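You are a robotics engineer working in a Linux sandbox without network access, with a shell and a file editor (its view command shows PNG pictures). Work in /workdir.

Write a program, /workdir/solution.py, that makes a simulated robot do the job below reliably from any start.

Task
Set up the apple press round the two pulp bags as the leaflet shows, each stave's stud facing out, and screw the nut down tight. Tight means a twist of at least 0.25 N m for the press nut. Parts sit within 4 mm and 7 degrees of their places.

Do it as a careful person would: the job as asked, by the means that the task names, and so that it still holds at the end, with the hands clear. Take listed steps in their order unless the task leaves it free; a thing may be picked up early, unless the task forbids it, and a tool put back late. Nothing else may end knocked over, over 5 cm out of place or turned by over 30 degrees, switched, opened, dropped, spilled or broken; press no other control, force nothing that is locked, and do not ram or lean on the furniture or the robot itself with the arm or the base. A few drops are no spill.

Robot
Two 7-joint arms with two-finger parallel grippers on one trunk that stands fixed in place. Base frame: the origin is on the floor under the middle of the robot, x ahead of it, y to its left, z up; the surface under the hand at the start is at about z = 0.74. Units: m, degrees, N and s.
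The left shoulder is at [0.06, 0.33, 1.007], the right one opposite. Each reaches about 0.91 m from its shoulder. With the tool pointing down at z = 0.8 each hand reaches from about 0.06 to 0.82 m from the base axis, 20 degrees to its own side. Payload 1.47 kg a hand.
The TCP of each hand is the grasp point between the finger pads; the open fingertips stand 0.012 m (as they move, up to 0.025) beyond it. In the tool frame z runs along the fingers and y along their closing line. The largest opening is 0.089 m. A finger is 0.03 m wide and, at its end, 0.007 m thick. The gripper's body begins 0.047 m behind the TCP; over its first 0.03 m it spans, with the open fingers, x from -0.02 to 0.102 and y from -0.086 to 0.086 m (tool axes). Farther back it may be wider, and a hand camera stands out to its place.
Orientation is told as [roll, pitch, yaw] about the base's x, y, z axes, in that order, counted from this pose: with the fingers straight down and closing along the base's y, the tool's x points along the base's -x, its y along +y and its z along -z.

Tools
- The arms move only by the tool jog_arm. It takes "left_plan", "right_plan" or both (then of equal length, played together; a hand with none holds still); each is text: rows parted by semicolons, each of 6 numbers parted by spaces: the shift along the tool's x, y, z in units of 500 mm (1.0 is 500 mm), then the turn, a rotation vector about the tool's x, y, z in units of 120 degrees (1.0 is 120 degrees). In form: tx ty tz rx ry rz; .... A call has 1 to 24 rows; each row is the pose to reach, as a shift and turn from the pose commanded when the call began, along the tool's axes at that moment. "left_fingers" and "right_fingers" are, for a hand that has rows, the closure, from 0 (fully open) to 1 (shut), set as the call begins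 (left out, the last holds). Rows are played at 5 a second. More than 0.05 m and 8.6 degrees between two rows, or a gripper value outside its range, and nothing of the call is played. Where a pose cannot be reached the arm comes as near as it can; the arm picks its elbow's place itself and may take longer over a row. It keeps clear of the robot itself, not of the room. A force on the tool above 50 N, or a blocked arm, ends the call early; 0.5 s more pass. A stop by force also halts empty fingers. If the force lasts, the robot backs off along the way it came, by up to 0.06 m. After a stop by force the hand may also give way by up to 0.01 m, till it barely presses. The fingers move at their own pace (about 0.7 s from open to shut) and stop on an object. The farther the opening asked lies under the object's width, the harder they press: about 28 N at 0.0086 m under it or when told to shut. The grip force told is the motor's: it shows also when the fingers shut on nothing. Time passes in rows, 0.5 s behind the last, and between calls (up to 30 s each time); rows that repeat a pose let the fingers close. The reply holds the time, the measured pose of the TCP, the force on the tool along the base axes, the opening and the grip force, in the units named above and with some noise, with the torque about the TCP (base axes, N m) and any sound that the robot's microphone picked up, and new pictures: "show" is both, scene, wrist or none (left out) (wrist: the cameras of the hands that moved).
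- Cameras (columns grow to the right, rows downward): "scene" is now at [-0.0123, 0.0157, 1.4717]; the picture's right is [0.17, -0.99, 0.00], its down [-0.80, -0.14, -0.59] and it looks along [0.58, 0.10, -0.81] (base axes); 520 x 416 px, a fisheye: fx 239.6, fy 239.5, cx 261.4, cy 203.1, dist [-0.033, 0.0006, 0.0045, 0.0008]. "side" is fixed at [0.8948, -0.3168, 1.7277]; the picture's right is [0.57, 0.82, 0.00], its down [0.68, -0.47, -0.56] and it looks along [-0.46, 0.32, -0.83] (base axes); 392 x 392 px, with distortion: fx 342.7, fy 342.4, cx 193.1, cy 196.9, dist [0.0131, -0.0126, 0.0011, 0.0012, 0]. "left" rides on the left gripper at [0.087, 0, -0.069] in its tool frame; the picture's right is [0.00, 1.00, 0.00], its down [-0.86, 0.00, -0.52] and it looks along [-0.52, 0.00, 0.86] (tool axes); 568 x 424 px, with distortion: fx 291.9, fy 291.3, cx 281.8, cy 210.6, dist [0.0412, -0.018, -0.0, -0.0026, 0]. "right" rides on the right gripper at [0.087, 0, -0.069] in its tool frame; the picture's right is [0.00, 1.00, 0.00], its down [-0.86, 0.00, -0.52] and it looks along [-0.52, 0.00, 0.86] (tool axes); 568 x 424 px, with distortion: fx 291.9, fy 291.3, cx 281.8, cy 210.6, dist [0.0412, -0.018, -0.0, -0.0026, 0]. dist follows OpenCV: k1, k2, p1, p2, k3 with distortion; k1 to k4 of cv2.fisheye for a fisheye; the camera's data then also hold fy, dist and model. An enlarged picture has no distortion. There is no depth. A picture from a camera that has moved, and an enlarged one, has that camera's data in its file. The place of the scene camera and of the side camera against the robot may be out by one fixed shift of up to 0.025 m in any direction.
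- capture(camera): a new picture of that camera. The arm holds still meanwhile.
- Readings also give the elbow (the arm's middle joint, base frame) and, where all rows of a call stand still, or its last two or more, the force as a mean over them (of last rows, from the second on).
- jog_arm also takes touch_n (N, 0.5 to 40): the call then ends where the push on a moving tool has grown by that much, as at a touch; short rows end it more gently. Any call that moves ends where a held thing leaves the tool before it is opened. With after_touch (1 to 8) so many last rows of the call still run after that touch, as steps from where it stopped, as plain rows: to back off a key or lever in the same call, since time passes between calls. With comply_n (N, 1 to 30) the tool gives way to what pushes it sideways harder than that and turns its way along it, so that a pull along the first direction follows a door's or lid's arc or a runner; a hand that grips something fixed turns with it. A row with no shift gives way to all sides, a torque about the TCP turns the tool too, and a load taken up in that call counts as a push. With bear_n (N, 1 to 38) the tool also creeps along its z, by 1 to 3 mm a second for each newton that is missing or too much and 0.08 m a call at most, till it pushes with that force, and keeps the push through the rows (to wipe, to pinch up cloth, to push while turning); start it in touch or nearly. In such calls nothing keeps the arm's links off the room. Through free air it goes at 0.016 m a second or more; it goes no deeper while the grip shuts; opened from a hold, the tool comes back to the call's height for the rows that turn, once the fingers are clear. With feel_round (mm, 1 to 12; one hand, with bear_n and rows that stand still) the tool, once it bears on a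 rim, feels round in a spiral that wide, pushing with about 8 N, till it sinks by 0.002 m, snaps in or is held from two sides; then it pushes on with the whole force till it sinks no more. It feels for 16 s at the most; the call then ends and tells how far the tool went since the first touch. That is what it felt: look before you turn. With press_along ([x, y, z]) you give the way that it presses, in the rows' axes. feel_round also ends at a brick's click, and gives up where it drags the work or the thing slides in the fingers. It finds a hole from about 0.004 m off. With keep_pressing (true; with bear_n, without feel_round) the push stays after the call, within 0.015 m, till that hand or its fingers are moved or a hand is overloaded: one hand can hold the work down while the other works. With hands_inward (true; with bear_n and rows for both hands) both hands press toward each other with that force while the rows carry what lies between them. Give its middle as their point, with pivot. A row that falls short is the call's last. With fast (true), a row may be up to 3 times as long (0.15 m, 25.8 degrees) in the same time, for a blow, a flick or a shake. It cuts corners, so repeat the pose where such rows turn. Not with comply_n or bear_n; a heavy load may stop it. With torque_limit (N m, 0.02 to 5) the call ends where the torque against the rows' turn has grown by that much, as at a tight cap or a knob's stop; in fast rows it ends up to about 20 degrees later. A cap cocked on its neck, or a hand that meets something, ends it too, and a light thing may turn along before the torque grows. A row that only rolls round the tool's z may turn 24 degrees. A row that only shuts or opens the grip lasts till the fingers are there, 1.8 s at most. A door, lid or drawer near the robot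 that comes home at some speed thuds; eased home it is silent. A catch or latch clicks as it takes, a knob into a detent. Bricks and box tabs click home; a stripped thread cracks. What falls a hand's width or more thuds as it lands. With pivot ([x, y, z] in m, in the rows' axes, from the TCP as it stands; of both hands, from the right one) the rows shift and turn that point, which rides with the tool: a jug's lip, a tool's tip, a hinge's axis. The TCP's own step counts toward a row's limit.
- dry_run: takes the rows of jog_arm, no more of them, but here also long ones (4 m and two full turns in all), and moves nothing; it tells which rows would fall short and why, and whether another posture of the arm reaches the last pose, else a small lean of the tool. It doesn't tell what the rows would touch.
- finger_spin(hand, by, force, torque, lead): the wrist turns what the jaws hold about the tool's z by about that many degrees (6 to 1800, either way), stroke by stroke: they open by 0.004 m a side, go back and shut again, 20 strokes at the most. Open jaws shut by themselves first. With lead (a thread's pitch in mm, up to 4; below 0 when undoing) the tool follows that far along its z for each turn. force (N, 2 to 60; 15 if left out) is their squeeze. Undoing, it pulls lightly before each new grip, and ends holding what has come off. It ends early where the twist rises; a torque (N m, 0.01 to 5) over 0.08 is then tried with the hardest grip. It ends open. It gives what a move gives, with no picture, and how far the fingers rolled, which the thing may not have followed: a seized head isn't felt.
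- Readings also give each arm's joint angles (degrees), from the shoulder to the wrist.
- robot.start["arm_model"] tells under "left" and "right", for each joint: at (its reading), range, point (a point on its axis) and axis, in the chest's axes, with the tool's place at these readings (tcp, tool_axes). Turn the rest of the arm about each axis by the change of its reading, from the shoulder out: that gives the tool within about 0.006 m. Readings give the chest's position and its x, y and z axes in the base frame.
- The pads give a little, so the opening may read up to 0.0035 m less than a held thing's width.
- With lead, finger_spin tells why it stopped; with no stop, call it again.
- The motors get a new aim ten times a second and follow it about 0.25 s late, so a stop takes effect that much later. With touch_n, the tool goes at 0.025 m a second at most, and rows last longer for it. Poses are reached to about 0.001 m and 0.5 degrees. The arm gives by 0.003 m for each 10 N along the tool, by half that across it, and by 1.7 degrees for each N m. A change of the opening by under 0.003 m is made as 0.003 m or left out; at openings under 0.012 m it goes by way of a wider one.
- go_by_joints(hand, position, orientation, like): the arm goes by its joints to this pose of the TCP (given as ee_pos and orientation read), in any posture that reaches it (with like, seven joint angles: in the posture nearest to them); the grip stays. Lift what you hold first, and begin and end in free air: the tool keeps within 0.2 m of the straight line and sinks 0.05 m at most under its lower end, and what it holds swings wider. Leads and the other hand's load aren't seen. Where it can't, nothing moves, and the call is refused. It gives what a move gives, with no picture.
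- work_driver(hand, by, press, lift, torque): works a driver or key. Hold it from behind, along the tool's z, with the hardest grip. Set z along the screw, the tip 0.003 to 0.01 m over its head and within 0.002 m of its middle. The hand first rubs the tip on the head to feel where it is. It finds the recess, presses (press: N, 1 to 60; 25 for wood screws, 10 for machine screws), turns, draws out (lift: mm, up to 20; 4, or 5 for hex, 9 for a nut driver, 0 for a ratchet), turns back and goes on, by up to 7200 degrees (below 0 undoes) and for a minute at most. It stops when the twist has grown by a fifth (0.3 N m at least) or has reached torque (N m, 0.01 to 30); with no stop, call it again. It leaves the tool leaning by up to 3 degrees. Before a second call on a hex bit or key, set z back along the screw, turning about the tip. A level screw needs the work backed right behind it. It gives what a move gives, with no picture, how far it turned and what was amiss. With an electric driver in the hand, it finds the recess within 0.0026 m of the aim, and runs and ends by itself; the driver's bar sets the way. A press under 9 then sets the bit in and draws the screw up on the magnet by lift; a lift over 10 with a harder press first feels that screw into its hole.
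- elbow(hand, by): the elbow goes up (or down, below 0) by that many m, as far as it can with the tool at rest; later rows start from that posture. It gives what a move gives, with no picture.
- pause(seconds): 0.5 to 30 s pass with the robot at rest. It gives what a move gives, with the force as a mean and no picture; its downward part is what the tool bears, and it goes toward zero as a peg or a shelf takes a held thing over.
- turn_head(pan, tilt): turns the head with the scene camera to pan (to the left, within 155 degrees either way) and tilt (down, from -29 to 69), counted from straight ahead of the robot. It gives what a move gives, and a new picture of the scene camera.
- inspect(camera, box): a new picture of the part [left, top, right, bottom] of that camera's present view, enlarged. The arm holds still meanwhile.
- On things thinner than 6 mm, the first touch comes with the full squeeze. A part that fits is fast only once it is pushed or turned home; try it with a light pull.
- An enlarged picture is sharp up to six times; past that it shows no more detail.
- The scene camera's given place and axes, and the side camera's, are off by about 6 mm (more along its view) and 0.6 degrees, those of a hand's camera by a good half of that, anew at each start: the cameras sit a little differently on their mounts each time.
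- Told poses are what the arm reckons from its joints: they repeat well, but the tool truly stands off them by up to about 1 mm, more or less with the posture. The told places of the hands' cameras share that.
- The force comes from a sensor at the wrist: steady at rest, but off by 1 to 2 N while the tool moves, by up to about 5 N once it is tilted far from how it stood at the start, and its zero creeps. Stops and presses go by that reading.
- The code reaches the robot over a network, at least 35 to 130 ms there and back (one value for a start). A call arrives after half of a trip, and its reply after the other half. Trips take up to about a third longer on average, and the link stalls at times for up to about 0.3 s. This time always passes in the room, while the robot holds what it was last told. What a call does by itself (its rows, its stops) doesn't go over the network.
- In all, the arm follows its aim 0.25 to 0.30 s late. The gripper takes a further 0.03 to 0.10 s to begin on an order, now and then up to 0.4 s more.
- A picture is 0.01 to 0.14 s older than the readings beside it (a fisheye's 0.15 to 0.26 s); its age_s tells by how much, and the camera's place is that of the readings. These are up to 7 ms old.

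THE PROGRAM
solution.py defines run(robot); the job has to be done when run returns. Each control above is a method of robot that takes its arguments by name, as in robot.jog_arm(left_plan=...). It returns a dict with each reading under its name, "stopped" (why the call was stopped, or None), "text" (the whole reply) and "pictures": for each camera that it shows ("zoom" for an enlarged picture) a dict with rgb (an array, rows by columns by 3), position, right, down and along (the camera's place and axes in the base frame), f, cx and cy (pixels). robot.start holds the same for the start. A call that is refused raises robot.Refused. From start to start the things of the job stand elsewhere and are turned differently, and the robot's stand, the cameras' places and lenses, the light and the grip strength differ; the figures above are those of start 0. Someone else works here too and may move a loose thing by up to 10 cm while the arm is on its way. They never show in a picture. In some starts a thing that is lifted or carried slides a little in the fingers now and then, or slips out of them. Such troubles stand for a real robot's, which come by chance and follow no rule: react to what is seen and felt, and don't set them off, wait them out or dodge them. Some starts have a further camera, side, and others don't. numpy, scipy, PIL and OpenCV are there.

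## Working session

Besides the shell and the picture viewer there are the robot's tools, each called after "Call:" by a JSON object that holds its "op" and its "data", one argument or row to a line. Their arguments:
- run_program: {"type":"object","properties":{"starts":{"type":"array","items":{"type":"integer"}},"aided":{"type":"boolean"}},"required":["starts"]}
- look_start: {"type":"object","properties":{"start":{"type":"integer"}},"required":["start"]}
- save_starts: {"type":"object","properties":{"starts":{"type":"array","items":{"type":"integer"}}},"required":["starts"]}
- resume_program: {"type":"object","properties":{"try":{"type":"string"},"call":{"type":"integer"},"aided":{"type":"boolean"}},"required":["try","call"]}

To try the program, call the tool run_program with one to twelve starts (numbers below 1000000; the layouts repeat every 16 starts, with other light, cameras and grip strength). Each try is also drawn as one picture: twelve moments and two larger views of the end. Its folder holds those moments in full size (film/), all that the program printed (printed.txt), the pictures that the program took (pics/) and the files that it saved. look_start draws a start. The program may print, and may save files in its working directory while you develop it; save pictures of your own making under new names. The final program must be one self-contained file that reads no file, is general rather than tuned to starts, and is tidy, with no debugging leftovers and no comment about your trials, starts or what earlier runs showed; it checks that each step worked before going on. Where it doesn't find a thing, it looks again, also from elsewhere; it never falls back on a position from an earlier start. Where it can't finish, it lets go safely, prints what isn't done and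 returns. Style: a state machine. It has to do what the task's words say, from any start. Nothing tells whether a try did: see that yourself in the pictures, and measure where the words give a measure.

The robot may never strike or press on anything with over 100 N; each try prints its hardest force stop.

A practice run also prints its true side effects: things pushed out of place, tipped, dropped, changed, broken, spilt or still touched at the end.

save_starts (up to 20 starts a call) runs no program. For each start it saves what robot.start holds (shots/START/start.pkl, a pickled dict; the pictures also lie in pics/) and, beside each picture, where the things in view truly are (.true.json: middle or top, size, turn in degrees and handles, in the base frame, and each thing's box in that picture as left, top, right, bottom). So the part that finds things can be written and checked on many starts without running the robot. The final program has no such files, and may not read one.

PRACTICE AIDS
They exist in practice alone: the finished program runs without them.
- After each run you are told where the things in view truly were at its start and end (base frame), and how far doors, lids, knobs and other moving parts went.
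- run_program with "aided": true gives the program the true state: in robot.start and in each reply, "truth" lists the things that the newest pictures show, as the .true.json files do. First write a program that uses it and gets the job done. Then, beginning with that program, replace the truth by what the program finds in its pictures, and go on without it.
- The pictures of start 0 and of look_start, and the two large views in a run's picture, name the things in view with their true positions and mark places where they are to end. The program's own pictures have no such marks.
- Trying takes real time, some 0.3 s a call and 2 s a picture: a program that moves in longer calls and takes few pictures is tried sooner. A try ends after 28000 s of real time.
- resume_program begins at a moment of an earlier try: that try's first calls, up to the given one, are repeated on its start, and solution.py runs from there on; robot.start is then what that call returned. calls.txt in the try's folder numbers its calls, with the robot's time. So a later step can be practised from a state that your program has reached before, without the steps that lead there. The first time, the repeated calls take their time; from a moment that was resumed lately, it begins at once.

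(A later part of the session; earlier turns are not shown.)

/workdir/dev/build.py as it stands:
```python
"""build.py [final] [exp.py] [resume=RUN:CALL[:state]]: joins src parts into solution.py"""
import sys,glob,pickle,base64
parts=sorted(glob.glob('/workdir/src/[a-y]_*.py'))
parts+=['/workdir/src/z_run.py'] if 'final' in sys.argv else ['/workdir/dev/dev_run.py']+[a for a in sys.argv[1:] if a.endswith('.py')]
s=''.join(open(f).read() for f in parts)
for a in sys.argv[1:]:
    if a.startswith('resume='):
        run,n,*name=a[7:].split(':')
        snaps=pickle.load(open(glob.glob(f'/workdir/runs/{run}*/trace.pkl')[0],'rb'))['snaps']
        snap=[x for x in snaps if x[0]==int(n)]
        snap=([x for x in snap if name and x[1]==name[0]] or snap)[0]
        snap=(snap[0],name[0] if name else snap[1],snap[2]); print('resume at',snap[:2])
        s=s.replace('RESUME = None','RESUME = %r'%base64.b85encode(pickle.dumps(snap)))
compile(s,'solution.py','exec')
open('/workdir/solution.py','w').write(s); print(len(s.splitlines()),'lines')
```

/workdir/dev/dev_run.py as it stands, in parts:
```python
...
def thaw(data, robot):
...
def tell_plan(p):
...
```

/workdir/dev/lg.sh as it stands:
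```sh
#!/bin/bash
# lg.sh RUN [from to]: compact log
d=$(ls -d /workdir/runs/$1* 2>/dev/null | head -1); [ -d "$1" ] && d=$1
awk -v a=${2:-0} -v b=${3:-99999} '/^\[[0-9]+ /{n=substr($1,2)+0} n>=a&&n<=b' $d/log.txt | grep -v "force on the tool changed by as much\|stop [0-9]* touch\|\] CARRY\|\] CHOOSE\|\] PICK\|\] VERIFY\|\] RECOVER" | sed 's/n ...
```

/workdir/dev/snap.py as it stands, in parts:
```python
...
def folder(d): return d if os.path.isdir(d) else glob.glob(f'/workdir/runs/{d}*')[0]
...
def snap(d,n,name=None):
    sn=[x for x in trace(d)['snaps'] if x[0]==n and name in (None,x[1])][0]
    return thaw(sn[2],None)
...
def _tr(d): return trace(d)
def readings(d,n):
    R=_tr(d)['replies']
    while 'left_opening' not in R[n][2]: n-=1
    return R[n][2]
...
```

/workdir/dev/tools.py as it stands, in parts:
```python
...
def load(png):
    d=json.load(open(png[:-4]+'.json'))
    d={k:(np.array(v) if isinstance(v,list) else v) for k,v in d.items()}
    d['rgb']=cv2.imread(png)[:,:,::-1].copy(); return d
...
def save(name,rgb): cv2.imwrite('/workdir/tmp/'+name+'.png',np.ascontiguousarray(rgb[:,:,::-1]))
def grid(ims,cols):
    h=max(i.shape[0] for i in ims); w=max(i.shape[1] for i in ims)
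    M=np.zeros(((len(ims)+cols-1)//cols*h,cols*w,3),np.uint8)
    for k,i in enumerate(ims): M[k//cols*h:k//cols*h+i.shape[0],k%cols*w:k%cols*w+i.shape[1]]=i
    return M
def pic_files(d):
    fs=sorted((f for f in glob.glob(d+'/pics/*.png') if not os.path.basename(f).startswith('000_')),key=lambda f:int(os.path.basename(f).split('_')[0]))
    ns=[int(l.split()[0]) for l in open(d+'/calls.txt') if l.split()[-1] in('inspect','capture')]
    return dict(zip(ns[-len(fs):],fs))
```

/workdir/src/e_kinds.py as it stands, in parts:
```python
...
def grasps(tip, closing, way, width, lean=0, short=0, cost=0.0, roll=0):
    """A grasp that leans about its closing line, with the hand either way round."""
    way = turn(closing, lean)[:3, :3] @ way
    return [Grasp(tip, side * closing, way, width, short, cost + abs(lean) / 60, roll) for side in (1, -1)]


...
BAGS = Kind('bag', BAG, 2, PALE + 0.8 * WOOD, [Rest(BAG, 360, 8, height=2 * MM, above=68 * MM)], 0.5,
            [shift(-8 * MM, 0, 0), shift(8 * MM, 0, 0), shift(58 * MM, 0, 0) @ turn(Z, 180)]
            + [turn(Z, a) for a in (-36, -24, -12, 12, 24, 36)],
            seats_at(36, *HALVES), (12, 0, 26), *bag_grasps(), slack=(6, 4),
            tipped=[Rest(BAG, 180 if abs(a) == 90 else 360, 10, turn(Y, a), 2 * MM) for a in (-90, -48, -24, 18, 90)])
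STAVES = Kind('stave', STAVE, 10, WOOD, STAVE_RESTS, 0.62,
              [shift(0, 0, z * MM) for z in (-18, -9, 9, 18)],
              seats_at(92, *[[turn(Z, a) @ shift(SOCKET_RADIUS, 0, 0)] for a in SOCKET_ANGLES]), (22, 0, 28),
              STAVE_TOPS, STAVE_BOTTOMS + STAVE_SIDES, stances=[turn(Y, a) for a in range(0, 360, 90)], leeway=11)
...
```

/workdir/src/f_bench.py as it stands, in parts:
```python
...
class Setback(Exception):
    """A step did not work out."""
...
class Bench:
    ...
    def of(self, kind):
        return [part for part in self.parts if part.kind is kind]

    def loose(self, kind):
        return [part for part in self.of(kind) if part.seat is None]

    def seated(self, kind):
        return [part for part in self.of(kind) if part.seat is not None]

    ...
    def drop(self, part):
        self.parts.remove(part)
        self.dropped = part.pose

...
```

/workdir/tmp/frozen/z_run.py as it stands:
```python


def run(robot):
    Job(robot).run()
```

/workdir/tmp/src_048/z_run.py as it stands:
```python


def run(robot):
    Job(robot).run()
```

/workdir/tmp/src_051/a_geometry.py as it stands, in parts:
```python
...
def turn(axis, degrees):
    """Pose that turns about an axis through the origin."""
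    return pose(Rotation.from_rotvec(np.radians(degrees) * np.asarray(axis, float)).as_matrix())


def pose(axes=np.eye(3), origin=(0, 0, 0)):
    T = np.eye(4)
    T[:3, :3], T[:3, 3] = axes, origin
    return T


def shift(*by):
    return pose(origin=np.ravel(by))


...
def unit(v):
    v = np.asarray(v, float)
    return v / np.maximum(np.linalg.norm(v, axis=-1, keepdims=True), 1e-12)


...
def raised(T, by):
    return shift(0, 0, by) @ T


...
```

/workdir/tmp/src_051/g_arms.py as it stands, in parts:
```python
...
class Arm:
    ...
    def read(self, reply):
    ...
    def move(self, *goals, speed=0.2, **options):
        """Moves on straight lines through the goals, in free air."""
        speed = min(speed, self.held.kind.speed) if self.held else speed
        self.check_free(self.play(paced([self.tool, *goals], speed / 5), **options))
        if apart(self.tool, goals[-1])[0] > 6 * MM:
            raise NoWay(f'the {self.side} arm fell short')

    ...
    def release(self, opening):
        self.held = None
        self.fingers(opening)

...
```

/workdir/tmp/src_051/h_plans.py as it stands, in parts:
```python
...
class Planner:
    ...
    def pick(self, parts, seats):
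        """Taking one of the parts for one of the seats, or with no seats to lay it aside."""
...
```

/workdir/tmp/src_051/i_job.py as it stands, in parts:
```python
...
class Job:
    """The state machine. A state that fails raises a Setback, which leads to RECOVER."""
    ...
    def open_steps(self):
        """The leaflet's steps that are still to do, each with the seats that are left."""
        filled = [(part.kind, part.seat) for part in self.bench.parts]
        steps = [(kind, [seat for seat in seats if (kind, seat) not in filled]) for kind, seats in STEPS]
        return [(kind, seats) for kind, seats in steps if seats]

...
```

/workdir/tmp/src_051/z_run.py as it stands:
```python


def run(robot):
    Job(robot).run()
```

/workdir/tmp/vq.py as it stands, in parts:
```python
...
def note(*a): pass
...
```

```bash
cd /workdir; grep -n "    def " src/g_arms.py | sed -n 12,60p; grep -n "def call" -A32 src/g_arms.py; grep -n "def release" -A10 src/g_arms.py; grep -n "def move" -A8 src/g_arms.py; cat exp/scramble.py | head -40
```

```text
148:    def ways_out(self, T):
168:    def __init__(self, robot, side, bench):
178:    def read(self, reply):
179:        def reading(name):
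188:    def take(self, part, width):
191:    def grips(self, width):
194:    def call(self, control, **arguments):
208:    def play(self, rows, opening=None, **options):
223:    def check_free(self, stopped):
227:    def move(self, *goals, speed=0.2, **options):
234:    def feel(self, goal, force, step=5 * MM, via=()):
239:    def fingers(self, opening):
242:    def picture(self, target=None, radius=None):
252:    def body(self):
255:    def mover(self, opening=None):
260:    def link_room(self, postures, other_posture):
272:    def links_are_free(self, posture, other_posture=None):
275:    def trace(self, poses, posture, easily=False):
283:    def way_out(self, mover, T, posture, easily=True):
290:    def can_swing(self, mover, first, last):
304:    def route(self, goal, posture):
321:    def vias(self, mover, first, last):
341:    def swing(self, goal, posture):
354:    def is_at(self, goal):
358:    def follow(self, legs):
365:    def travel(self, goals, costs=0.0, postures=None):
378:    def leave(self):
388:    def lift_inwards(self, distance):
398:    def ease_in(self, way, opening):
409:    def nudge(self, goal):
414:    def settle(self, seat, weight):
435:    def push_upright(self, stave, side):
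450:    def grip(self, part, width):
460:    def release(self, opening):
464:    def measure_load(self, *views):
470:        def fitted(guesses, allowed):
486:    def is_home(self):
489:    def make_way(self, tool):
496:    def go_home(self):
500:    def ready_to_look(self):
508:    def aim(self, eye, target, yaw):
517:    def look(self, target, sights, distance, costs=0.0):
194:    def call(self, control, **arguments):
195-        try:
196-            reply = getattr(self.robot, control)(**arguments)
197-        except self.robot.Refused as refusal:
198-            raise NoWay(f'{control} was refused: {refusal}') from refusal
199-        self.read(reply)
200-        self.other.read(reply)
201-        for arm in (self, self.other):
202-            if arm.held and arm.opening < 4 * MM:
203-                lost, arm.held = arm.held, None
204-                self.bench.drop(lost)
205-                raise Setback(f'the {lost.kind.name} left the {arm.side} hand')
206-        return reply
207-
208-    def play(self, rows, opening=None, **options):
209-        """Plays poses as rows; tells why they were stopped, if they were."""
210-        if opening is not None:
211-            options[f'{self.side}_fingers'] = float(np.clip(1 - opening / FULL_OPENING, 0, 1))
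212-        base = self.tool
213-        for first in range(0, len(rows), 24):
214-            steps = [untwist(inverse(base) @ row) / np.repeat([0.5, np.radians(120)], 3)
215-                     for row in rows[first:first + 24]]
216-            options[f'{self.side}_plan'] = ';'.join(' '.join(f'{v:.6f}' for v in step) for step in steps)
217-            stopped = self.call('jog_arm', **options)['stopped']
218-            if stopped:
219-                return stopped
220-            base = rows[first + len(steps) - 1]
221-        return None
222-
223-    def check_free(self, stopped):
224-        if stopped:
225-            raise Setback(f'the {self.side} arm was stopped ({stopped})')
226-
460:    def release(self, opening):
461-        self.held = None
462-        self.fingers(opening)
463-
464-    def measure_load(self, *views):
465-        """Fits how the held part sits in the fingers, in which it may have slid or turned."""
466-        part, closing = self.held, abs(self.hold[1, :3])
467-        allowed = spread(*4 - 3.2 * closing, *1.5 + 7 * closing)
468-        blockers = self.bench.bodies(part) + [self.body] * (views[-1].camera is not self.camera)
469-
470-        def fitted(guesses, allowed):
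227:    def move(self, *goals, speed=0.2, **options):
228-        """Moves on straight lines through the goals, in free air."""
229-        speed = min(speed, self.held.kind.speed) if self.held else speed
230-        self.check_free(self.play(paced([self.tool, *goals], speed / 5), **options))
231-        if apart(self.tool, goals[-1])[0] > 6 * MM:
232-            raise NoWay(f'the {self.side} arm fell short')
233-
234-    def feel(self, goal, force, step=5 * MM, via=()):
235-        """Moves slowly towards the goal; tells whether it touched something on the way."""
--
255:    def mover(self, opening=None):
256-        things = self.bench.bodies(self.held) + [self.other.body]
257-        load = [(self.held.shape, self.hold)] if self.held else []
258-        return Mover(self.opening if opening is None else opening, things, load)
259-
260-    def link_room(self, postures, other_posture):
261-        """The links' room to spare from the things on the bench and, if its posture is given, the other arm."""
262-        bones = self.chain.bones(postures).reshape(-1, 3)
263-        rooms = [solids.nearest(place(inverse(T), bones), 0.08) - 0.08


SPOTS = np.array([[0.144, 0.118], [-0.043, -0.242], [-0.058, -0.424], [-0.152, 0.326], [-0.048, -0.495], [-0.014, 0.228], [0.112, -0.338], [0.015, 0.464], [-0.096, 0.349], [-0.102, -0.493], [0.096, 0.408], [0.136, 0.248], [0.145, -0.188], [-0.214, 0.163], [0.123, -0.362], [0.116, 0.145], [0.135, -0.285], [-0.077, -0.381], [0.064, -0.424], [-0.133, 0.134], [0.036, 0.49], [0.135, -0.196], [-0.081, -0.398], [0.123, 0.145], [-0.158, -0.331], [0.097, 0.254], [-0.0, 0.297], [0.134, -0.087], [-0.032, 0.162], [-0.116, -0.517], [-0.255, -0.184], [0.115, -0.291], [-0.027, 0.308], [-0.021, 0.493], [0.158, 0.206], [0.112, 0.197], [0.083, -0.402], [-0.037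, -0.342], [-0.14, -0.467], [0.011, 0.215], [0.165, -0.19], [-0.057, 0.372], [-0.025, -0.467], [0.13, -0.453], [0.192, -0.3], [-0.029, -0.364], [-0.012, 0.421], [0.114, 0.227], [0.129, 0.393], [0.116, 0.168], [0.123, 0.354], [-0.193, 0.415], [0.147, -0.152], [-0.11, -0.373], [-0.176, -0.096], [-0.01, 0.36], [0.085, 0.128], [0.007, -0.463], [-0.166, -0.042], [-0.005, 0.296], [0.117, 0.261], [-0.111, -0.142], [-0.156, -0.339], [0.12, 0.428], [-0.048, 0.131], [0.147, 0.335], [0.105, -0.174], [0.152, -0.342], [-0.026, -0.475], [0.019, 0.447], [-0.248, 0.306], [0.141, -0.226], [0.01, 0.477], [0.088, 0.183], [-0.1, -0.456], [0.094, -0.123], [-0.08, 0.185], [0.141, 0.379], [-0.06, -0.362], [0.006, -0.361], [-0.092, -0.336], [0.083, 0.426], [0.106, -0.157], [-0.199, 0.294], [0.021, -0.472], [-0.141, 0.132], [-0.173, 0.345], [0.19, -0.366], [-0.173, 0.423], [0.083, -0.396], [-0.227, -0.056], [-0.227, -0.211], [-0.005, 0.141], [-0.216, 0.179], [-0.154, 0.444], [0.112, 0.416], [-0.11, -0.388], [0.122, -0.352], [0.019, -0.461], [0.132, 0.37], [0.125, 0.142], [0.1, -0.252], [0.151, -0.387], [-0.194, 0.383], [-0.046, 0.14], [-0.082, 0.442], [0.001, 0.37], [0.008, -0.485], [-0.169, -0.13], [-0.07, -0.505], [0.097, 0.402], [0.121, -0.419], [0.107, 0.285], [0.135, -0.254], [0.104, -0.193], [-0.01, 0.149], [-0.151, -0.461], [-0.146, -0.527], [-0.153, 0.449], [-0.132, 0.489], [-0.185, 0.31], [0.013, 0.139], [0.133, -0.164], [0.101, 0.435], [0.117, -0.295], [0.009, 0.248], [-0.02, -0.465], [0.015, 0.365], [0.072, -0.138], [0.045, -0.38], [0.124, -0.15], [0.129, -0.313], [0.13, 0.337], [0.136, 0.022], [-0.195, 0.016], [0.156, 0.439], [0.12, -0.453], [-0.089, -0.338], [0.115, 0.455], [-0.156, -0.345], [0.086, 0.472], [-0.209, 0.188], [0.016, 0.463], [0.174, 0.341], [0.101, -0.09], [-0.234, -0.228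], [-0.027, 0.327], [0.021, -0.135], [0.133, -0.359], [0.066, -0.438], [-0.218, 0.21], [0.13, -0.089], [-0.172, 0.388], [0.104, -0.363], [-0.045, -0.428], [-0.16, -0.137], [0.046, 0.393], [-0.245, 0.153], [0.01, -0.318], [-0.041, -0.35]])
_run = run


def scramble(robot):
    tap = Tap(robot); job = Job(tap); rng = np.random.default_rng(int(robot.start['pictures']['left']['rgb'].sum()))
    state = State.FIND_PRESS
    while state is not State.CHOOSE:
        try: state = getattr(job, state.name.lower())()
        except Setback: state = State.FIND_PRESS; job.setbacks += 1
    moved, P = [], job.bench.press.pose[:3, 3]
    for kind in [k for k in (WASHERS, NUTS, PLATES) if rng.random() < 0.3] + [STAVES] * 10:
        parts = [p for p in job.bench.loose(kind) if p not in moved]
        job.seats, job.plan = [], job.planner.pick(parts, [])[1]
        if not job.plan: continue
        moved.append(job.plan.part)
        try:
            if job.look() is not State.PICK: continue
            job.pick()
            arm = job.holder; part = arm.held; goals = []; mover = arm.mover(arm.width + 0.012)
            while len(goals) < 40:
                spot = SPOTS[rng.integers(len(SPOTS))] + rng.normal(0, 0.02, 2)
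                if spot[1] * np.sign(part.middle[1] - P[1]) < 0 or np.linalg.norm(spot) < 0.135 or spot[0] < -0.23: continue
                T = shift(*(P[:2] + spot), part.middle[2]) @ turn(Z, rng.uniform(0, 360)) @ shift(-part.middle) @ arm.tool
                T = raised(T, TABLE + 0.003 - place(T @ arm.hold, part.shape.corners)[:, 2].min())
                if kind is not STAVES:
                    if mover.room(T, 0.008, 0) >= 0.008: goals.append(T)
                    continue
                h = next((h for h in np.arange(0, 0.07, 0.005) if mover.room(raised(T, h), 0.005) >= 0.005), None)
                if h is not None and (h < 0.02 or rng.random() < 0.35): goals.append(raised(T, h))
            arm.other.make_way(arm.tool)
            arm.travel(goals, np.arange(40) * 3.0)
            arm.release(arm.width + 0.012); arm.leave()
        except Setback as e:
            note('   scramble:', e)
            with contextlib.suppress(Setback):
                for arm in job.arms:
                    if arm.held: job.set_down()
```

```bash
cd /workdir; cat > exp/tumble.py <<'E'


_pick, DROPPED = Job.pick, []


def _tumbling(self):
    state, arm = _pick(self), self.holder
    if arm.held.kind is BAGS and not DROPPED:
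        part, rng = arm.held, np.random.default_rng(int(arm.robot.start['pictures']['left']['rgb'].sum()))
        DROPPED.append(1)
        if len(self.bench.of(STAVES)) and rng.random() < 0.7:
            del BAGS.grasps[16:32]
            note('   across only', len(BAGS.grasps))
        out = unit(part.pose[:3, 0] * [1, 1, 0])
        about = shift(part.middle + 0.035 * out - 0.065 * Z) @ turn(Z, rng.uniform(-25, 25)) @ turn(part.pose[:3, 1], rng.uniform(40, 52)) @ shift(-part.middle)
        with contextlib.suppress(NoWay):
            arm.move(raised(about @ arm.tool, 0.05), about @ arm.tool, speed=0.1)
        arm.release(0.085)
        self.bench.drop(part)
        raise Setback('dropped on purpose')
    return state


Job.pick = _tumbling
STOP_AFTER = lambda job, name: name == 'choose' and len(job.bench.seated(BAGS)) == 2 or job.setbacks > 6
E
python3 dev/build.py exp/tumble.py
```

```text
2736 lines
```

Call:
{"op": "run_program", "data": {
  "starts": [610,611,612,613,614,615]
}}

```text
start 610: the program ran to its end; ended at 542 s after 277 calls; force stops 0; side effects: none; picture: runs/056_start610/film.png
truly, at the start (base frame, m): pulp bag middle [0.37, 0.276, 0.784], turned 90.0 degrees; half plate middle [0.441, 0.439, 0.761], turned 47.0 degrees; pulp bag middle [0.37, 0.194, 0.784], turned -90.0 degrees; half plate middle [0.359, -0.445, 0.761], turned -83.0 degrees; stave middle [0.453, 0.162, 0.746], turned -1.0 degrees; stave middle [0.609, 0.145, 0.751], turned -119.0 degrees; stave middle [0.581, 0.253, 0.746], turned -1.0 degrees; stave middle [0.521, 0.489, 0.746], turned 83.0 degrees; stave middle [0.484, 0.297, 0.746], turned -13.0 degrees; stave middle [0.404, -0.399, 0.748], turned 99.0 degrees; stave middle [0.368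, -0.517, 0.746], turned 44.0 degrees; stave middle [0.327, -0.331, 0.746], turned -107.0 degrees; stave middle [0.619, -0.088, 0.746], turned -146.0 degrees; stave middle [0.62, -0.196, 0.746], turned -8.0 degrees; press hoop middle [0.369, -0.228, 0.748], turned 3.0 degrees; bridge block middle [0.311, 0.056, 0.752], turned -78.0 degrees
truly, at the end (base frame, m): pulp bag middle [0.383, 0.257, 0.763], turned -89.0 degrees; half plate middle [0.441, 0.439, 0.761], turned 47.0 degrees; pulp bag middle [0.486, 0.03, 0.816], turned 89.0 degrees; half plate middle [0.359, -0.445, 0.761], turned -83.0 degrees; stave middle [0.366, -0.219, 0.746], turned -60.0 degrees; stave middle [0.609, 0.145, 0.751], turned -119.0 degrees; stave middle [0.581, 0.253, 0.746], turned -1.0 degrees; stave middle [0.521, 0.489, 0.746], turned 83.0 degrees; stave middle [0.346, -0.099, 0.746], turned -30.0 degrees; stave middle [0.404, -0.399, 0.748], turned 99.0 degrees; stave middle [0.368, -0.517, 0.746], turned 44.0 degrees; stave middle [0.327, -0.331, 0.746], turned -107.0 degrees; stave middle [0.619, -0.088, 0.746], turned -146.0 degrees; stave middle [0.62, -0.196, 0.746], turned -8.0 degrees; press hoop middle [0.369, -0.228, 0.748], turned 3.0 degrees; bridge block middle [0.311, 0.056, 0.752], turned -78.0 degrees
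PICK: dropped on purpose
CHOOSE: no bag can be reached
CHOOSE: no bag can be reached
CHOOSE: no bag can be reached
CHOOSE: no bag can be reached
CHOOSE: no bag can be reached

start 611: the program ran to its end; ended at 518 s after 293 calls; force stops 0; side effects: none; picture: runs/056_start611/film.png
truly, at the start (base frame, m): pulp bag middle [0.35, 0.174, 0.784], turned 77.0 degrees; half plate middle [0.558, 0.367, 0.761], turned 157.0 degrees; pulp bag middle [0.332, 0.094, 0.784], turned -103.0 degrees; half plate middle [0.445, -0.603, 0.761], turned -49.0 degrees; stave middle [0.496, 0.115, 0.748], turned 144.0 degrees; stave middle [0.597, 0.097, 0.748], turned 160.0 degrees; stave middle [0.465, 0.393, 0.746], turned 156.0 degrees; stave middle [0.643, 0.106, 0.747], turned -29.0 degrees; stave middle [0.458, 0.208, 0.748], turned 78.0 degrees; stave middle [0.568, -0.501, 0.746], turned -63.0 degrees; stave middle [0.23, -0.284, 0.742], turned -70.0 degrees; stave middle [0.448, -0.442, 0.746], turned 176.0 degrees; stave middle [0.346, -0.566, 0.746], turned -4.0 degrees; stave middle [0.599, -0.39, 0.746], turned 176.0 degrees; press hoop middle [0.361, -0.334, 0.748], turned 8.0 degrees; bridge block middle [0.261, -0.025, 0.752], turned -90.0 degrees
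truly, at the end (base frame, m): pulp bag middle [0.382, 0.154, 0.77], turned 169.0 degrees; half plate middle [0.558, 0.367, 0.761], turned 157.0 degrees; pulp bag middle [0.484, -0.071, 0.816], turned 89.0 degrees; half plate middle [0.445, -0.603, 0.761], turned -49.0 degrees; stave middle [0.465, 0.059, 0.746], turned 150.0 degrees; stave middle [0.597, 0.097, 0.748], turned 160.0 degrees; stave middle [0.465, 0.393, 0.746], turned 156.0 degrees; stave middle [0.643, 0.106, 0.747], turned -29.0 degrees; stave middle [0.425, 0.28, 0.748], turned 60.0 degrees; stave middle [0.568, -0.501, 0.746], turned -63.0 degrees; stave middle [0.23, -0.284, 0.742], turned -70.0 degrees; stave middle [0.448, -0.442, 0.746], turned 176.0 degrees; stave middle [0.346, -0.566, 0.746], turned -4.0 degrees; stave middle [0.599, -0.39, 0.746], turned 176.0 degrees; press hoop middle [0.361, -0.334, 0.748], turned 8.0 degrees; bridge block middle [0.261, -0.025, 0.752], turned -90.0 degrees
PICK: dropped on purpose
CHOOSE: no bag can be reached
CHOOSE: no bag can be reached
CHOOSE: no bag can be reached
CHOOSE: no bag can be reached
CHOOSE: no bag can be reached

start 612: the program ran to its end; ended at 476 s after 272 calls; force stops 0; side effects: none; picture: runs/056_start612/film.png
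truly, at the start (base frame, m): pulp bag middle [0.352, 0.297, 0.784], turned 85.0 degrees; half plate middle [0.305, 0.436, 0.761], turned 65.0 degrees; pulp bag middle [0.345, 0.216, 0.784], turned -95.0 degrees; half plate middle [0.329, -0.469, 0.761], turned -78.0 degrees; stave middle [0.428, 0.372, 0.749], turned 12.0 degrees; stave middle [0.601, 0.167, 0.746], turned -34.0 degrees; stave middle [0.599, 0.227, 0.747], turned -33.0 degrees; stave middle [0.473, 0.42, 0.746], turned -9.0 degrees; stave middle [0.614, 0.393, 0.753], turned 74.0 degrees; stave middle [0.46, -0.467, 0.746], turned -35.0 degrees; stave middle [0.615, -0.453, 0.746], turned 150.0 degrees; stave middle [0.65, -0.19, 0.748], turned 157.0 degrees; stave middle [0.456, -0.365, 0.746], turned -134.0 degrees; stave middle [0.676, -0.3, 0.746], turned 20.0 degrees; press hoop middle [0.365, -0.257, 0.748], turned -13.0 degrees; bridge block middle [0.255, 0.098, 0.752], turned 76.0 degrees
truly, at the end (base frame, m): pulp bag middle [0.364, 0.28, 0.763], turned -95.0 degrees; half plate middle [0.305, 0.436, 0.761], turned 65.0 degrees; pulp bag middle [0.485, 0.03, 0.816], turned 89.0 degrees; half plate middle [0.329, -0.469, 0.761], turned -78.0 degrees; stave middle [0.345, 0.101, 0.746], turned 0.0 degrees; stave middle [0.601, 0.167, 0.746], turned -34.0 degrees; stave middle [0.599, 0.227, 0.747], turned -33.0 degrees; stave middle [0.473, 0.42, 0.746], turned -9.0 degrees; stave middle [0.614, 0.393, 0.753], turned 74.0 degrees; stave middle [0.46, -0.467, 0.746], turned -35.0 degrees; stave middle [0.615, -0.453, 0.746], turned 150.0 degrees; stave middle [0.65, -0.19, 0.748], turned 157.0 degrees; stave middle [0.456, -0.365, 0.746], turned -134.0 degrees; stave middle [0.676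, -0.3, 0.746], turned 20.0 degrees; press hoop middle [0.365, -0.257, 0.748], turned -13.0 degrees; bridge block middle [0.255, 0.098, 0.752], turned 76.0 degrees
PICK: dropped on purpose
CHOOSE: no bag can be reached
CHOOSE: no bag can be reached
CHOOSE: no bag can be reached
CHOOSE: no bag can be reached
CHOOSE: no bag can be reached

start 613: the program ran to its end; ended at 391 s after 192 calls; force stops 0; side effects: none; picture: runs/056_start613/film.png
truly, at the start (base frame, m): pulp bag middle [0.37, 0.376, 0.784], turned 90.0 degrees; half plate middle [0.351, 0.566, 0.761], turned -85.0 degrees; pulp bag middle [0.37, 0.294, 0.784], turned -90.0 degrees; half plate middle [0.382, -0.378, 0.761], turned 162.0 degrees; stave middle [0.475, 0.46, 0.746], turned 153.0 degrees; stave middle [0.48, 0.396, 0.747], turned 154.0 degrees; stave middle [0.608, 0.453, 0.746], turned 168.0 degrees; stave middle [0.569, 0.228, 0.746], turned 154.0 degrees; stave middle [0.292, 0.514, 0.746], turned -111.0 degrees; stave middle [0.491, -0.363, 0.746], turned 1.0 degrees; stave middle [0.319, 0.059, 0.746], turned -82.0 degrees; stave middle [0.308, 0.004, 0.796], turned -59.0 degrees; stave middle [0.374, -0.272, 0.746], turned -91.0 degrees; stave middle [0.632, -0.052, 0.746], turned -107.0 degrees; press hoop middle [0.402, -0.138, 0.748], turned -89.0 degrees; bridge block middle [0.265, 0.174, 0.752], turned 96.0 degrees
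truly, at the end (base frame, m): pulp bag middle [0.381, 0.357, 0.763], turned -84.0 degrees; half plate middle [0.351, 0.566, 0.761], turned -85.0 degrees; pulp bag middle [0.485, 0.069, 0.816], turned -91.0 degrees; half plate middle [0.382, -0.378, 0.761], turned 162.0 degrees; stave middle [0.445, 0.499, 0.746], turned 150.0 degrees; stave middle [0.48, 0.396, 0.747], turned 154.0 degrees; stave middle [0.608, 0.453, 0.746], turned 168.0 degrees; stave middle [0.569, 0.228, 0.746], turned 154.0 degrees; stave middle [0.292, 0.514, 0.746], turned -111.0 degrees; stave middle [0.491, -0.363, 0.746], turned 1.0 degrees; stave middle [0.319, 0.059, 0.746], turned -82.0 degrees; stave middle [0.308, 0.004, 0.796], turned -59.0 degrees; stave middle [0.374, -0.272, 0.746], turned -91.0 degrees; stave middle [0.632, -0.052, 0.746], turned -107.0 degrees; press hoop middle [0.402, -0.138, 0.748], turned -89.0 degrees; bridge block middle [0.265, 0.174, 0.752], turned 96.0 degrees
PICK: dropped on purpose
LOOK: the bag is not where it was

start 614: the program ran to its end; ended at 549 s after 320 calls; force stops 0; side effects: none; picture: runs/056_start614/film.png
truly, at the start (base frame, m): pulp bag middle [0.42, 0.376, 0.784], turned 90.0 degrees; half plate middle [0.418, 0.563, 0.761], turned -166.0 degrees; pulp bag middle [0.42, 0.294, 0.784], turned -90.0 degrees; half plate middle [0.412, -0.337, 0.761], turned -18.0 degrees; stave middle [0.554, 0.546, 0.746], turned 131.0 degrees; stave middle [0.654, 0.527, 0.746], turned -153.0 degrees; stave middle [0.682, 0.435, 0.746], turned 82.0 degrees; stave middle [0.487, 0.23, 0.746], turned 138.0 degrees; stave middle [0.652, 0.361, 0.746], turned -27.0 degrees; stave middle [0.508, -0.375, 0.746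], turned -137.0 degrees; stave middle [0.687, -0.242, 0.746], turned 179.0 degrees; stave middle [0.424, -0.042, 0.754], turned -179.0 degrees; stave middle [0.639, -0.074, 0.746], turned 18.0 degrees; stave middle [0.379, -0.239, 0.746], turned 59.0 degrees; press hoop middle [0.435, -0.135, 0.748], turned 0.0 degrees; bridge block middle [0.325, 0.149, 0.752], turned -147.0 degrees
truly, at the end (base frame, m): pulp bag middle [0.423, 0.361, 0.763], turned -91.0 degrees; half plate middle [0.418, 0.563, 0.761], turned -166.0 degrees; pulp bag middle [0.535, 0.13, 0.816], turned 89.0 degrees; half plate middle [0.412, -0.337, 0.761], turned -18.0 degrees; stave middle [0.554, 0.546, 0.746], turned 131.0 degrees; stave middle [0.654, 0.527, 0.746], turned -153.0 degrees; stave middle [0.682, 0.435, 0.746], turned 82.0 degrees; stave middle [0.487, 0.23, 0.746], turned 138.0 degrees; stave middle [0.652, 0.361, 0.746], turned -27.0 degrees; stave middle [0.508, -0.375, 0.746], turned -137.0 degrees; stave middle [0.687, -0.242, 0.746], turned 179.0 degrees; stave middle [0.424, -0.042, 0.754], turned -179.0 degrees; stave middle [0.639, -0.074, 0.746], turned 18.0 degrees; stave middle [0.379, -0.239, 0.746], turned 59.0 degrees; press hoop middle [0.435, -0.135, 0.748], turned 0.0 degrees; bridge block middle [0.325, 0.149, 0.752], turned -147.0 degrees
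PICK: dropped on purpose
CHOOSE: no bag can be reached
CHOOSE: no bag can be reached
CHOOSE: no bag can be reached
CHOOSE: no bag can be reached
CHOOSE: no bag can be reached
CHOOSE: no bag can be reached
CHOOSE: no bag can be reached

start 615: the program ran to its end; ended at 297 s after 144 calls; force stops 0; side effects: none; picture: runs/056_start615/film.png
truly, at the start (base frame, m): pulp bag middle [0.374, 0.24, 0.784], turned 87.0 degrees; half plate middle [0.382, 0.429, 0.761], turned 172.0 degrees; pulp bag middle [0.37, 0.159, 0.784], turned -93.0 degrees; half plate middle [0.324, -0.478, 0.761], turned -172.0 degrees; stave middle [0.676, 0.328, 0.796], turned 15.0 degrees; stave middle [0.287, 0.255, 0.749], turned -15.0 degrees; stave middle [0.455, 0.134, 0.746], turned 169.0 degrees; stave middle [0.544, 0.426, 0.746], turned -95.0 degrees; stave middle [0.623, 0.132, 0.746], turned -171.0 degrees; stave middle [0.629, -0.173, 0.746], turned -113.0 degrees; stave middle [0.54, -0.411, 0.746], turned 170.0 degrees; stave middle [0.436, -0.506, 0.746], turned 38.0 degrees; stave middle [0.675, -0.276, 0.746], turned -162.0 degrees; stave middle [0.475, -0.412, 0.746], turned -18.0 degrees; press hoop middle [0.431, -0.289, 0.748], turned 2.0 degrees; bridge block middle [0.357, 0.045, 0.752], turned -100.0 degrees
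truly, at the end (base frame, m): pulp bag middle [0.533, -0.08, 0.816], turned -90.0 degrees; half plate middle [0.382, 0.429, 0.761], turned 172.0 degrees; pulp bag middle [0.534, -0.021, 0.816], turned 88.0 degrees; half plate middle [0.324, -0.478, 0.761], turned -172.0 degrees; stave middle [0.676, 0.328, 0.796], turned 15.0 degrees; stave middle [0.288, 0.256, 0.748], turned -13.0 degrees; stave middle [0.455, 0.134, 0.746], turned 169.0 degrees; stave middle [0.544, 0.426, 0.746], turned -95.0 degrees; stave middle [0.623, 0.132, 0.746], turned -171.0 degrees; stave middle [0.629, -0.173, 0.746], turned -113.0 degrees; stave middle [0.54, -0.411, 0.746], turned 170.0 degrees; stave middle [0.436, -0.506, 0.746], turned 38.0 degrees; stave middle [0.675, -0.276, 0.746], turned -162.0 degrees; stave middle [0.475, -0.412, 0.746], turned -18.0 degrees; press hoop middle [0.431, -0.289, 0.748], turned 2.0 degrees; bridge block middle [0.357, 0.045, 0.752], turned -100.0 degrees
PICK: dropped on purpose
```

```bash
cd /workdir; for s in 610 611 612 613 614 615; do echo "== $s"; grep -c "across only" runs/056_start$s/log.txt; W=170 bash dev/lg.sh 056_start$s | grep -v "refit stave\|stud\|  ease\|press press" | sed -n '/on purpose/,$p' | head -24; done
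```

```text
== 610
1
== 611
1
== 612
1
== 613
1
== 614
1
== 615
0
```

```bash
cd /workdir; for s in 611 615; do echo "== $s"; W=170 bash dev/lg.sh 056_start$s | grep -v "refit stave\|stud\|  ease\|press press" | tail -n +5 | head -34; done; cat > tmp/q.py <<'E'
exec(open('dev/snap.py').read())
import time
for s in range(610,615):
    d=f'056_start{s}'
    sn=[x for x in _tr(d)['snaps'] if x[1]=='choose']
    for x in sn:
        job=thaw(x[2],None); b=job.bench
        if len(b.seated(BAGS))==1 and b.loose(BAGS):
            for a in job.arms: a.read(readings(d,x[0]))
            parts=b.loose(BAGS); seats=job.open_steps()[0][1]
            print(s,x[0],(parts[0].middle*1000).round(),parts[0].pose[:3,0],parts[0].pose[:3,2],'|',tell_plan(job.planner.pick(parts,seats)[1]))
            break
E
python3 tmp/q.py; python3 - <<'E'
exec(open('dev/snap.py').read())
ims=[]
for s in range(610,616):
    d=folder(f'056_start{s}'); fs=pic_files(d); T=_tr(f'056_start{s}')
    n0=[x[0] for x in T['snaps'] if x[1]=='survey'][0]
    ns=[n for n in sorted(fs) if n>n0][:2]
    ims+=[load(fs[n])['rgb'] for n in ns]
save('a',grid(ims,4))
E
```

```text
== 611
 calibrate 0.948 [485.18 -100.08 740.21] 0.0 [-3.2 0.7 -8.7 -0.1 -0. -0.2] [-1.1 1.1 -0.3 -0. 0. 0. ]
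 found press:1 leafl:1 rack:2 bag:2 tray:1 bridg:1 hoop:1 washe:1 nut:1 half :2 stave:10 
[47 t=68,30] LOOK Pick l bag at [350 175 783] tip [30 -28 80] z [-0.17 0.04 -0.98] o0.05 way 2
 refit bag True q 0.575 c 0.946 n 88.0 [-0.3 -1. 0.1 0. 0.1 -0. ]
 ease [-0.7 -0.2 -0.2 -0. 0.1 0.3] [-0.1 -0.2 0.1]
 grip 37.2 [-0.2 -0.4 0.5] [1.8 0.6 -1.2]
 across only 20
[57 t=115,30] SURVEY 
 found press:1 leafl:1 rack:2 bag:2 tray:1 bridg:1 hoop:1 washe:1 nut:1 half :2 stave:10 
[64 t=124,36] LOOK Pick l bag at [332 92 783] tip [30 28 80] z [-0.17 0.05 -0.98] o0.05 way 2
 refit bag True q 0.572 c 0.964 n 89.0 [-0. -0.5 -0.2 -0. 0.1 0.4]
 ease [0.8 0.6 0.3 0. -0. 0.3] [0. 0. 0.3]
 grip 37.2 [0. -0.5 0.3] [1.9 0.9 -1.2]
[70 t=142,36] LINE_UP Placing l bag at [331 92 903] tip [456 -69 856] z [0.17 -0. -0.99] o0.048 seat 0
 load bag q 0.591 n 92.0 [0.5 2.9 0.5 2.7 0.6 -2.3]
[73 t=150,37] SEAT 
 feel True [-2.1 -0.5 -6.9 -0. -0.3 -0.2] [0.2 -0.1 -0.6 0. -0.04 0.01]
 seated bag True q 0.577 n 95.0 [-0.8 1. -0.7 -0.6 0.6 -1.1]
[79 t=160,37] LOOK Pick l stave at [458 209 749] tip [22 0 -4] z [0.01 0. -1. ] o0.039 way 2
 ease [0.5 -0.6 -0.2 -0.1 0.1 0.1] [0.1 -0.2 0. ]
 grip 30.0 [0. -0.2 0.3] [2.2 0.8 -1.3]
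[86 t=173,38] SET_DOWN 
 feel True [0.5 0.4 -26.1 -0. 0. -0.1] [-0.1 -0.1 0.3 0.04 -0.01 0. ]
[91 t=183,38] SURVEY 
 found press:1 leafl:1 rack:2 bag:2 tray:1 bridg:1 hoop:1 washe:1 nut:1 half :2 stave:10 
[98 t=193,40] LOOK Pick l stave at [497 114 748] tip [-20 0 -12] z [0.18 -0.04 -0.98] o0.039 way 2
 ease [0.2 0.1 -0.6 0. 0. 0. ] [0. -0.1 0.3]
 grip 30.0 [0.1 0.1 0.3] [2. 0.5 -1.1]
[106 t=209,41] SET_DOWN 
 feel True [0. -0.3 -31.9 0.1 0.3 -0. ] [-0.1 0.1 -0.2 -0.02 -0.01 0. ]
[111 t=218,41] SURVEY 
 found press:1 leafl:1 rack:2 bag:2 tray:1 bridg:1 hoop:1 washe:1 nut:1 half :2 stave:10 
 SETBACK no bag can be reached
[119 t=232,44] SURVEY 
== 615
[45 t=66,26] LOOK Pick l bag at [375 242 784] tip [30 -28 80] z [-0.17 0.01 -0.98] o0.05 way 2
 refit bag True q 0.584 c 0.922 n 87.0 [-0.7 -0.6 -0.3 0.1 0.1 -0.2]
 ease [0.3 1.4 -0.3 -0.1 -0.2 0. ] [-0.2 0.3 -0.3]
 grip 37.1 [0.3 0.1 -0.2] [-0.1 0. 0.2]
[55 t=109,26] SURVEY 
 found press:1 leafl:1 rack:2 bag:1 tray:1 bridg:1 hoop:1 washe:1 nut:1 half :2 stave:10 MISSING bag
[62 t=118,34] SURVEY 
 found press:1 leafl:1 rack:2 bag:2 tray:1 bridg:1 hoop:1 washe:1 nut:1 half :2 stave:10 
[100 t=180,64] LOOK Pick l bag at [371 157 783] tip [30 28 80] z [-0.17 0.01 -0.98] o0.05 way 2
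 refit bag True q 0.609 c 0.949 n 89.0 [0.7 -0.3 -0.2 -0. 0. -0. ]
 ease [-0.1 -0.7 -0.3 -0. -0.1 0.3] [-0.2 0.2 -0.5]
 grip 37.1 [-0.3 0.1 -0.5] [0.1 -0.1 0.2]
[107 t=222,64] LINE_UP Placing l bag at [408 131 903] tip [507 -21 856] z [0.18 0. -0.98] o0.048 seat 0
 load bag q 0.603 n 102.0 [-0.1 -2.4 -0.4 -2.6 0.2 -0.1]
[110 t=229,64] SEAT 
 feel True [-1.5 -0.4 -8.1 -0.2 -0.2 0.1] [0. -0.6 -1.6 0.09 0.07 0.02]
 seated bag True q 0.591 n 83.0 [-1. 1.2 -1. -0.9 0.7 -1.3]
[115 t=238,65] LOOK Pick r bag at [396 225 770] tip [29 23 40] z [0.12 -0. -0.99] o0.092 way 2
 refit bag True q 0.559 c 0.992 n 87.0 [1.1 -1.8 0.1 -0.3 0.1 -0. ]
 ease [0.3 -0.4 -0.4 0.2 0.1 -0.2] [-0.5 -0.1 0.1]
 grip 80.1 [-0.4 0. 0.3] [0.6 -0.5 0.6]
[123 t=256,68] HAND_OVER HandOver r bag at [397 226 890] tip [455 129 950] z [0.45 0.78 -0.43]
 load bag q 0.651 n 44.0 [-0.9 2.2 -0.2 -0.1 0.4 -0.8]
 ease [0.5 0.5 -1. -0. 0.1 -0.2] [0.5 0.5 -0.2]
 grip 37.4 [2.1 3. -0.1] [-2. -3. -1.3]
[132 t=275,68] LINE_UP Placing l bag at [435 137 949] tip [507 -79 857] z [0.17 -0. -0.98] o0.048 seat 1
 load bag q 0.664 n 53.0 [-0. -7.9 -2.1 -7.7 -0.1 0.8]
[139 t=288,69] SEAT 
 feel True [1.8 0. -9.2 -0.1 -0. -0.2] [0.4 -0.6 -1.5 0.09 0.13 0.02]
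 seated bag True q 0.715 n 53.0 [0.4 -0.6 1.2 -0. 0.2 0.4]
END 144 296.6 69.075
610 77 [380. 257. 762.] [-0.07  0.    1.  ] [ 0.01 -1.    0.01] | Pick l bag at [380 257 762] tip [ 31 -23  40] z [ 0.07 -0.   -1.  ] opening 0.092 way 2
611 79 [383. 155. 770.] [-0.08  0.02  1.  ] [ 0.08 -1.    0.03] | Pick r bag at [383 155 770] tip [31 23 40] z [ 0.08 -0.02 -1.  ] opening 0.092 way 2
612 77 [365. 280. 764.] [ 0.06 -0.01  1.  ] [-0.1 -1.  -0. ] | Pick l bag at [365 280 764] tip [ 31 -23  40] z [-0.06  0.01 -1.  ] opening 0.092 way 2
613 78 [392. 359. 761.] [ 0.12 -0.01 -0.99] [-0.09  1.   -0.02] | Pick l bag at [392 359 761] tip [ 23 -23  40] z [ 0.12 -0.01 -0.99] opening 0.092 way 2
614 79 [423. 362. 765.] [ 0.   -0.03  1.  ] [-0.03 -1.   -0.03] | Pick l bag at [423 362 765] tip [33 23 40] z [-0.    0.03 -1.  ] opening 0.092 way 2
```

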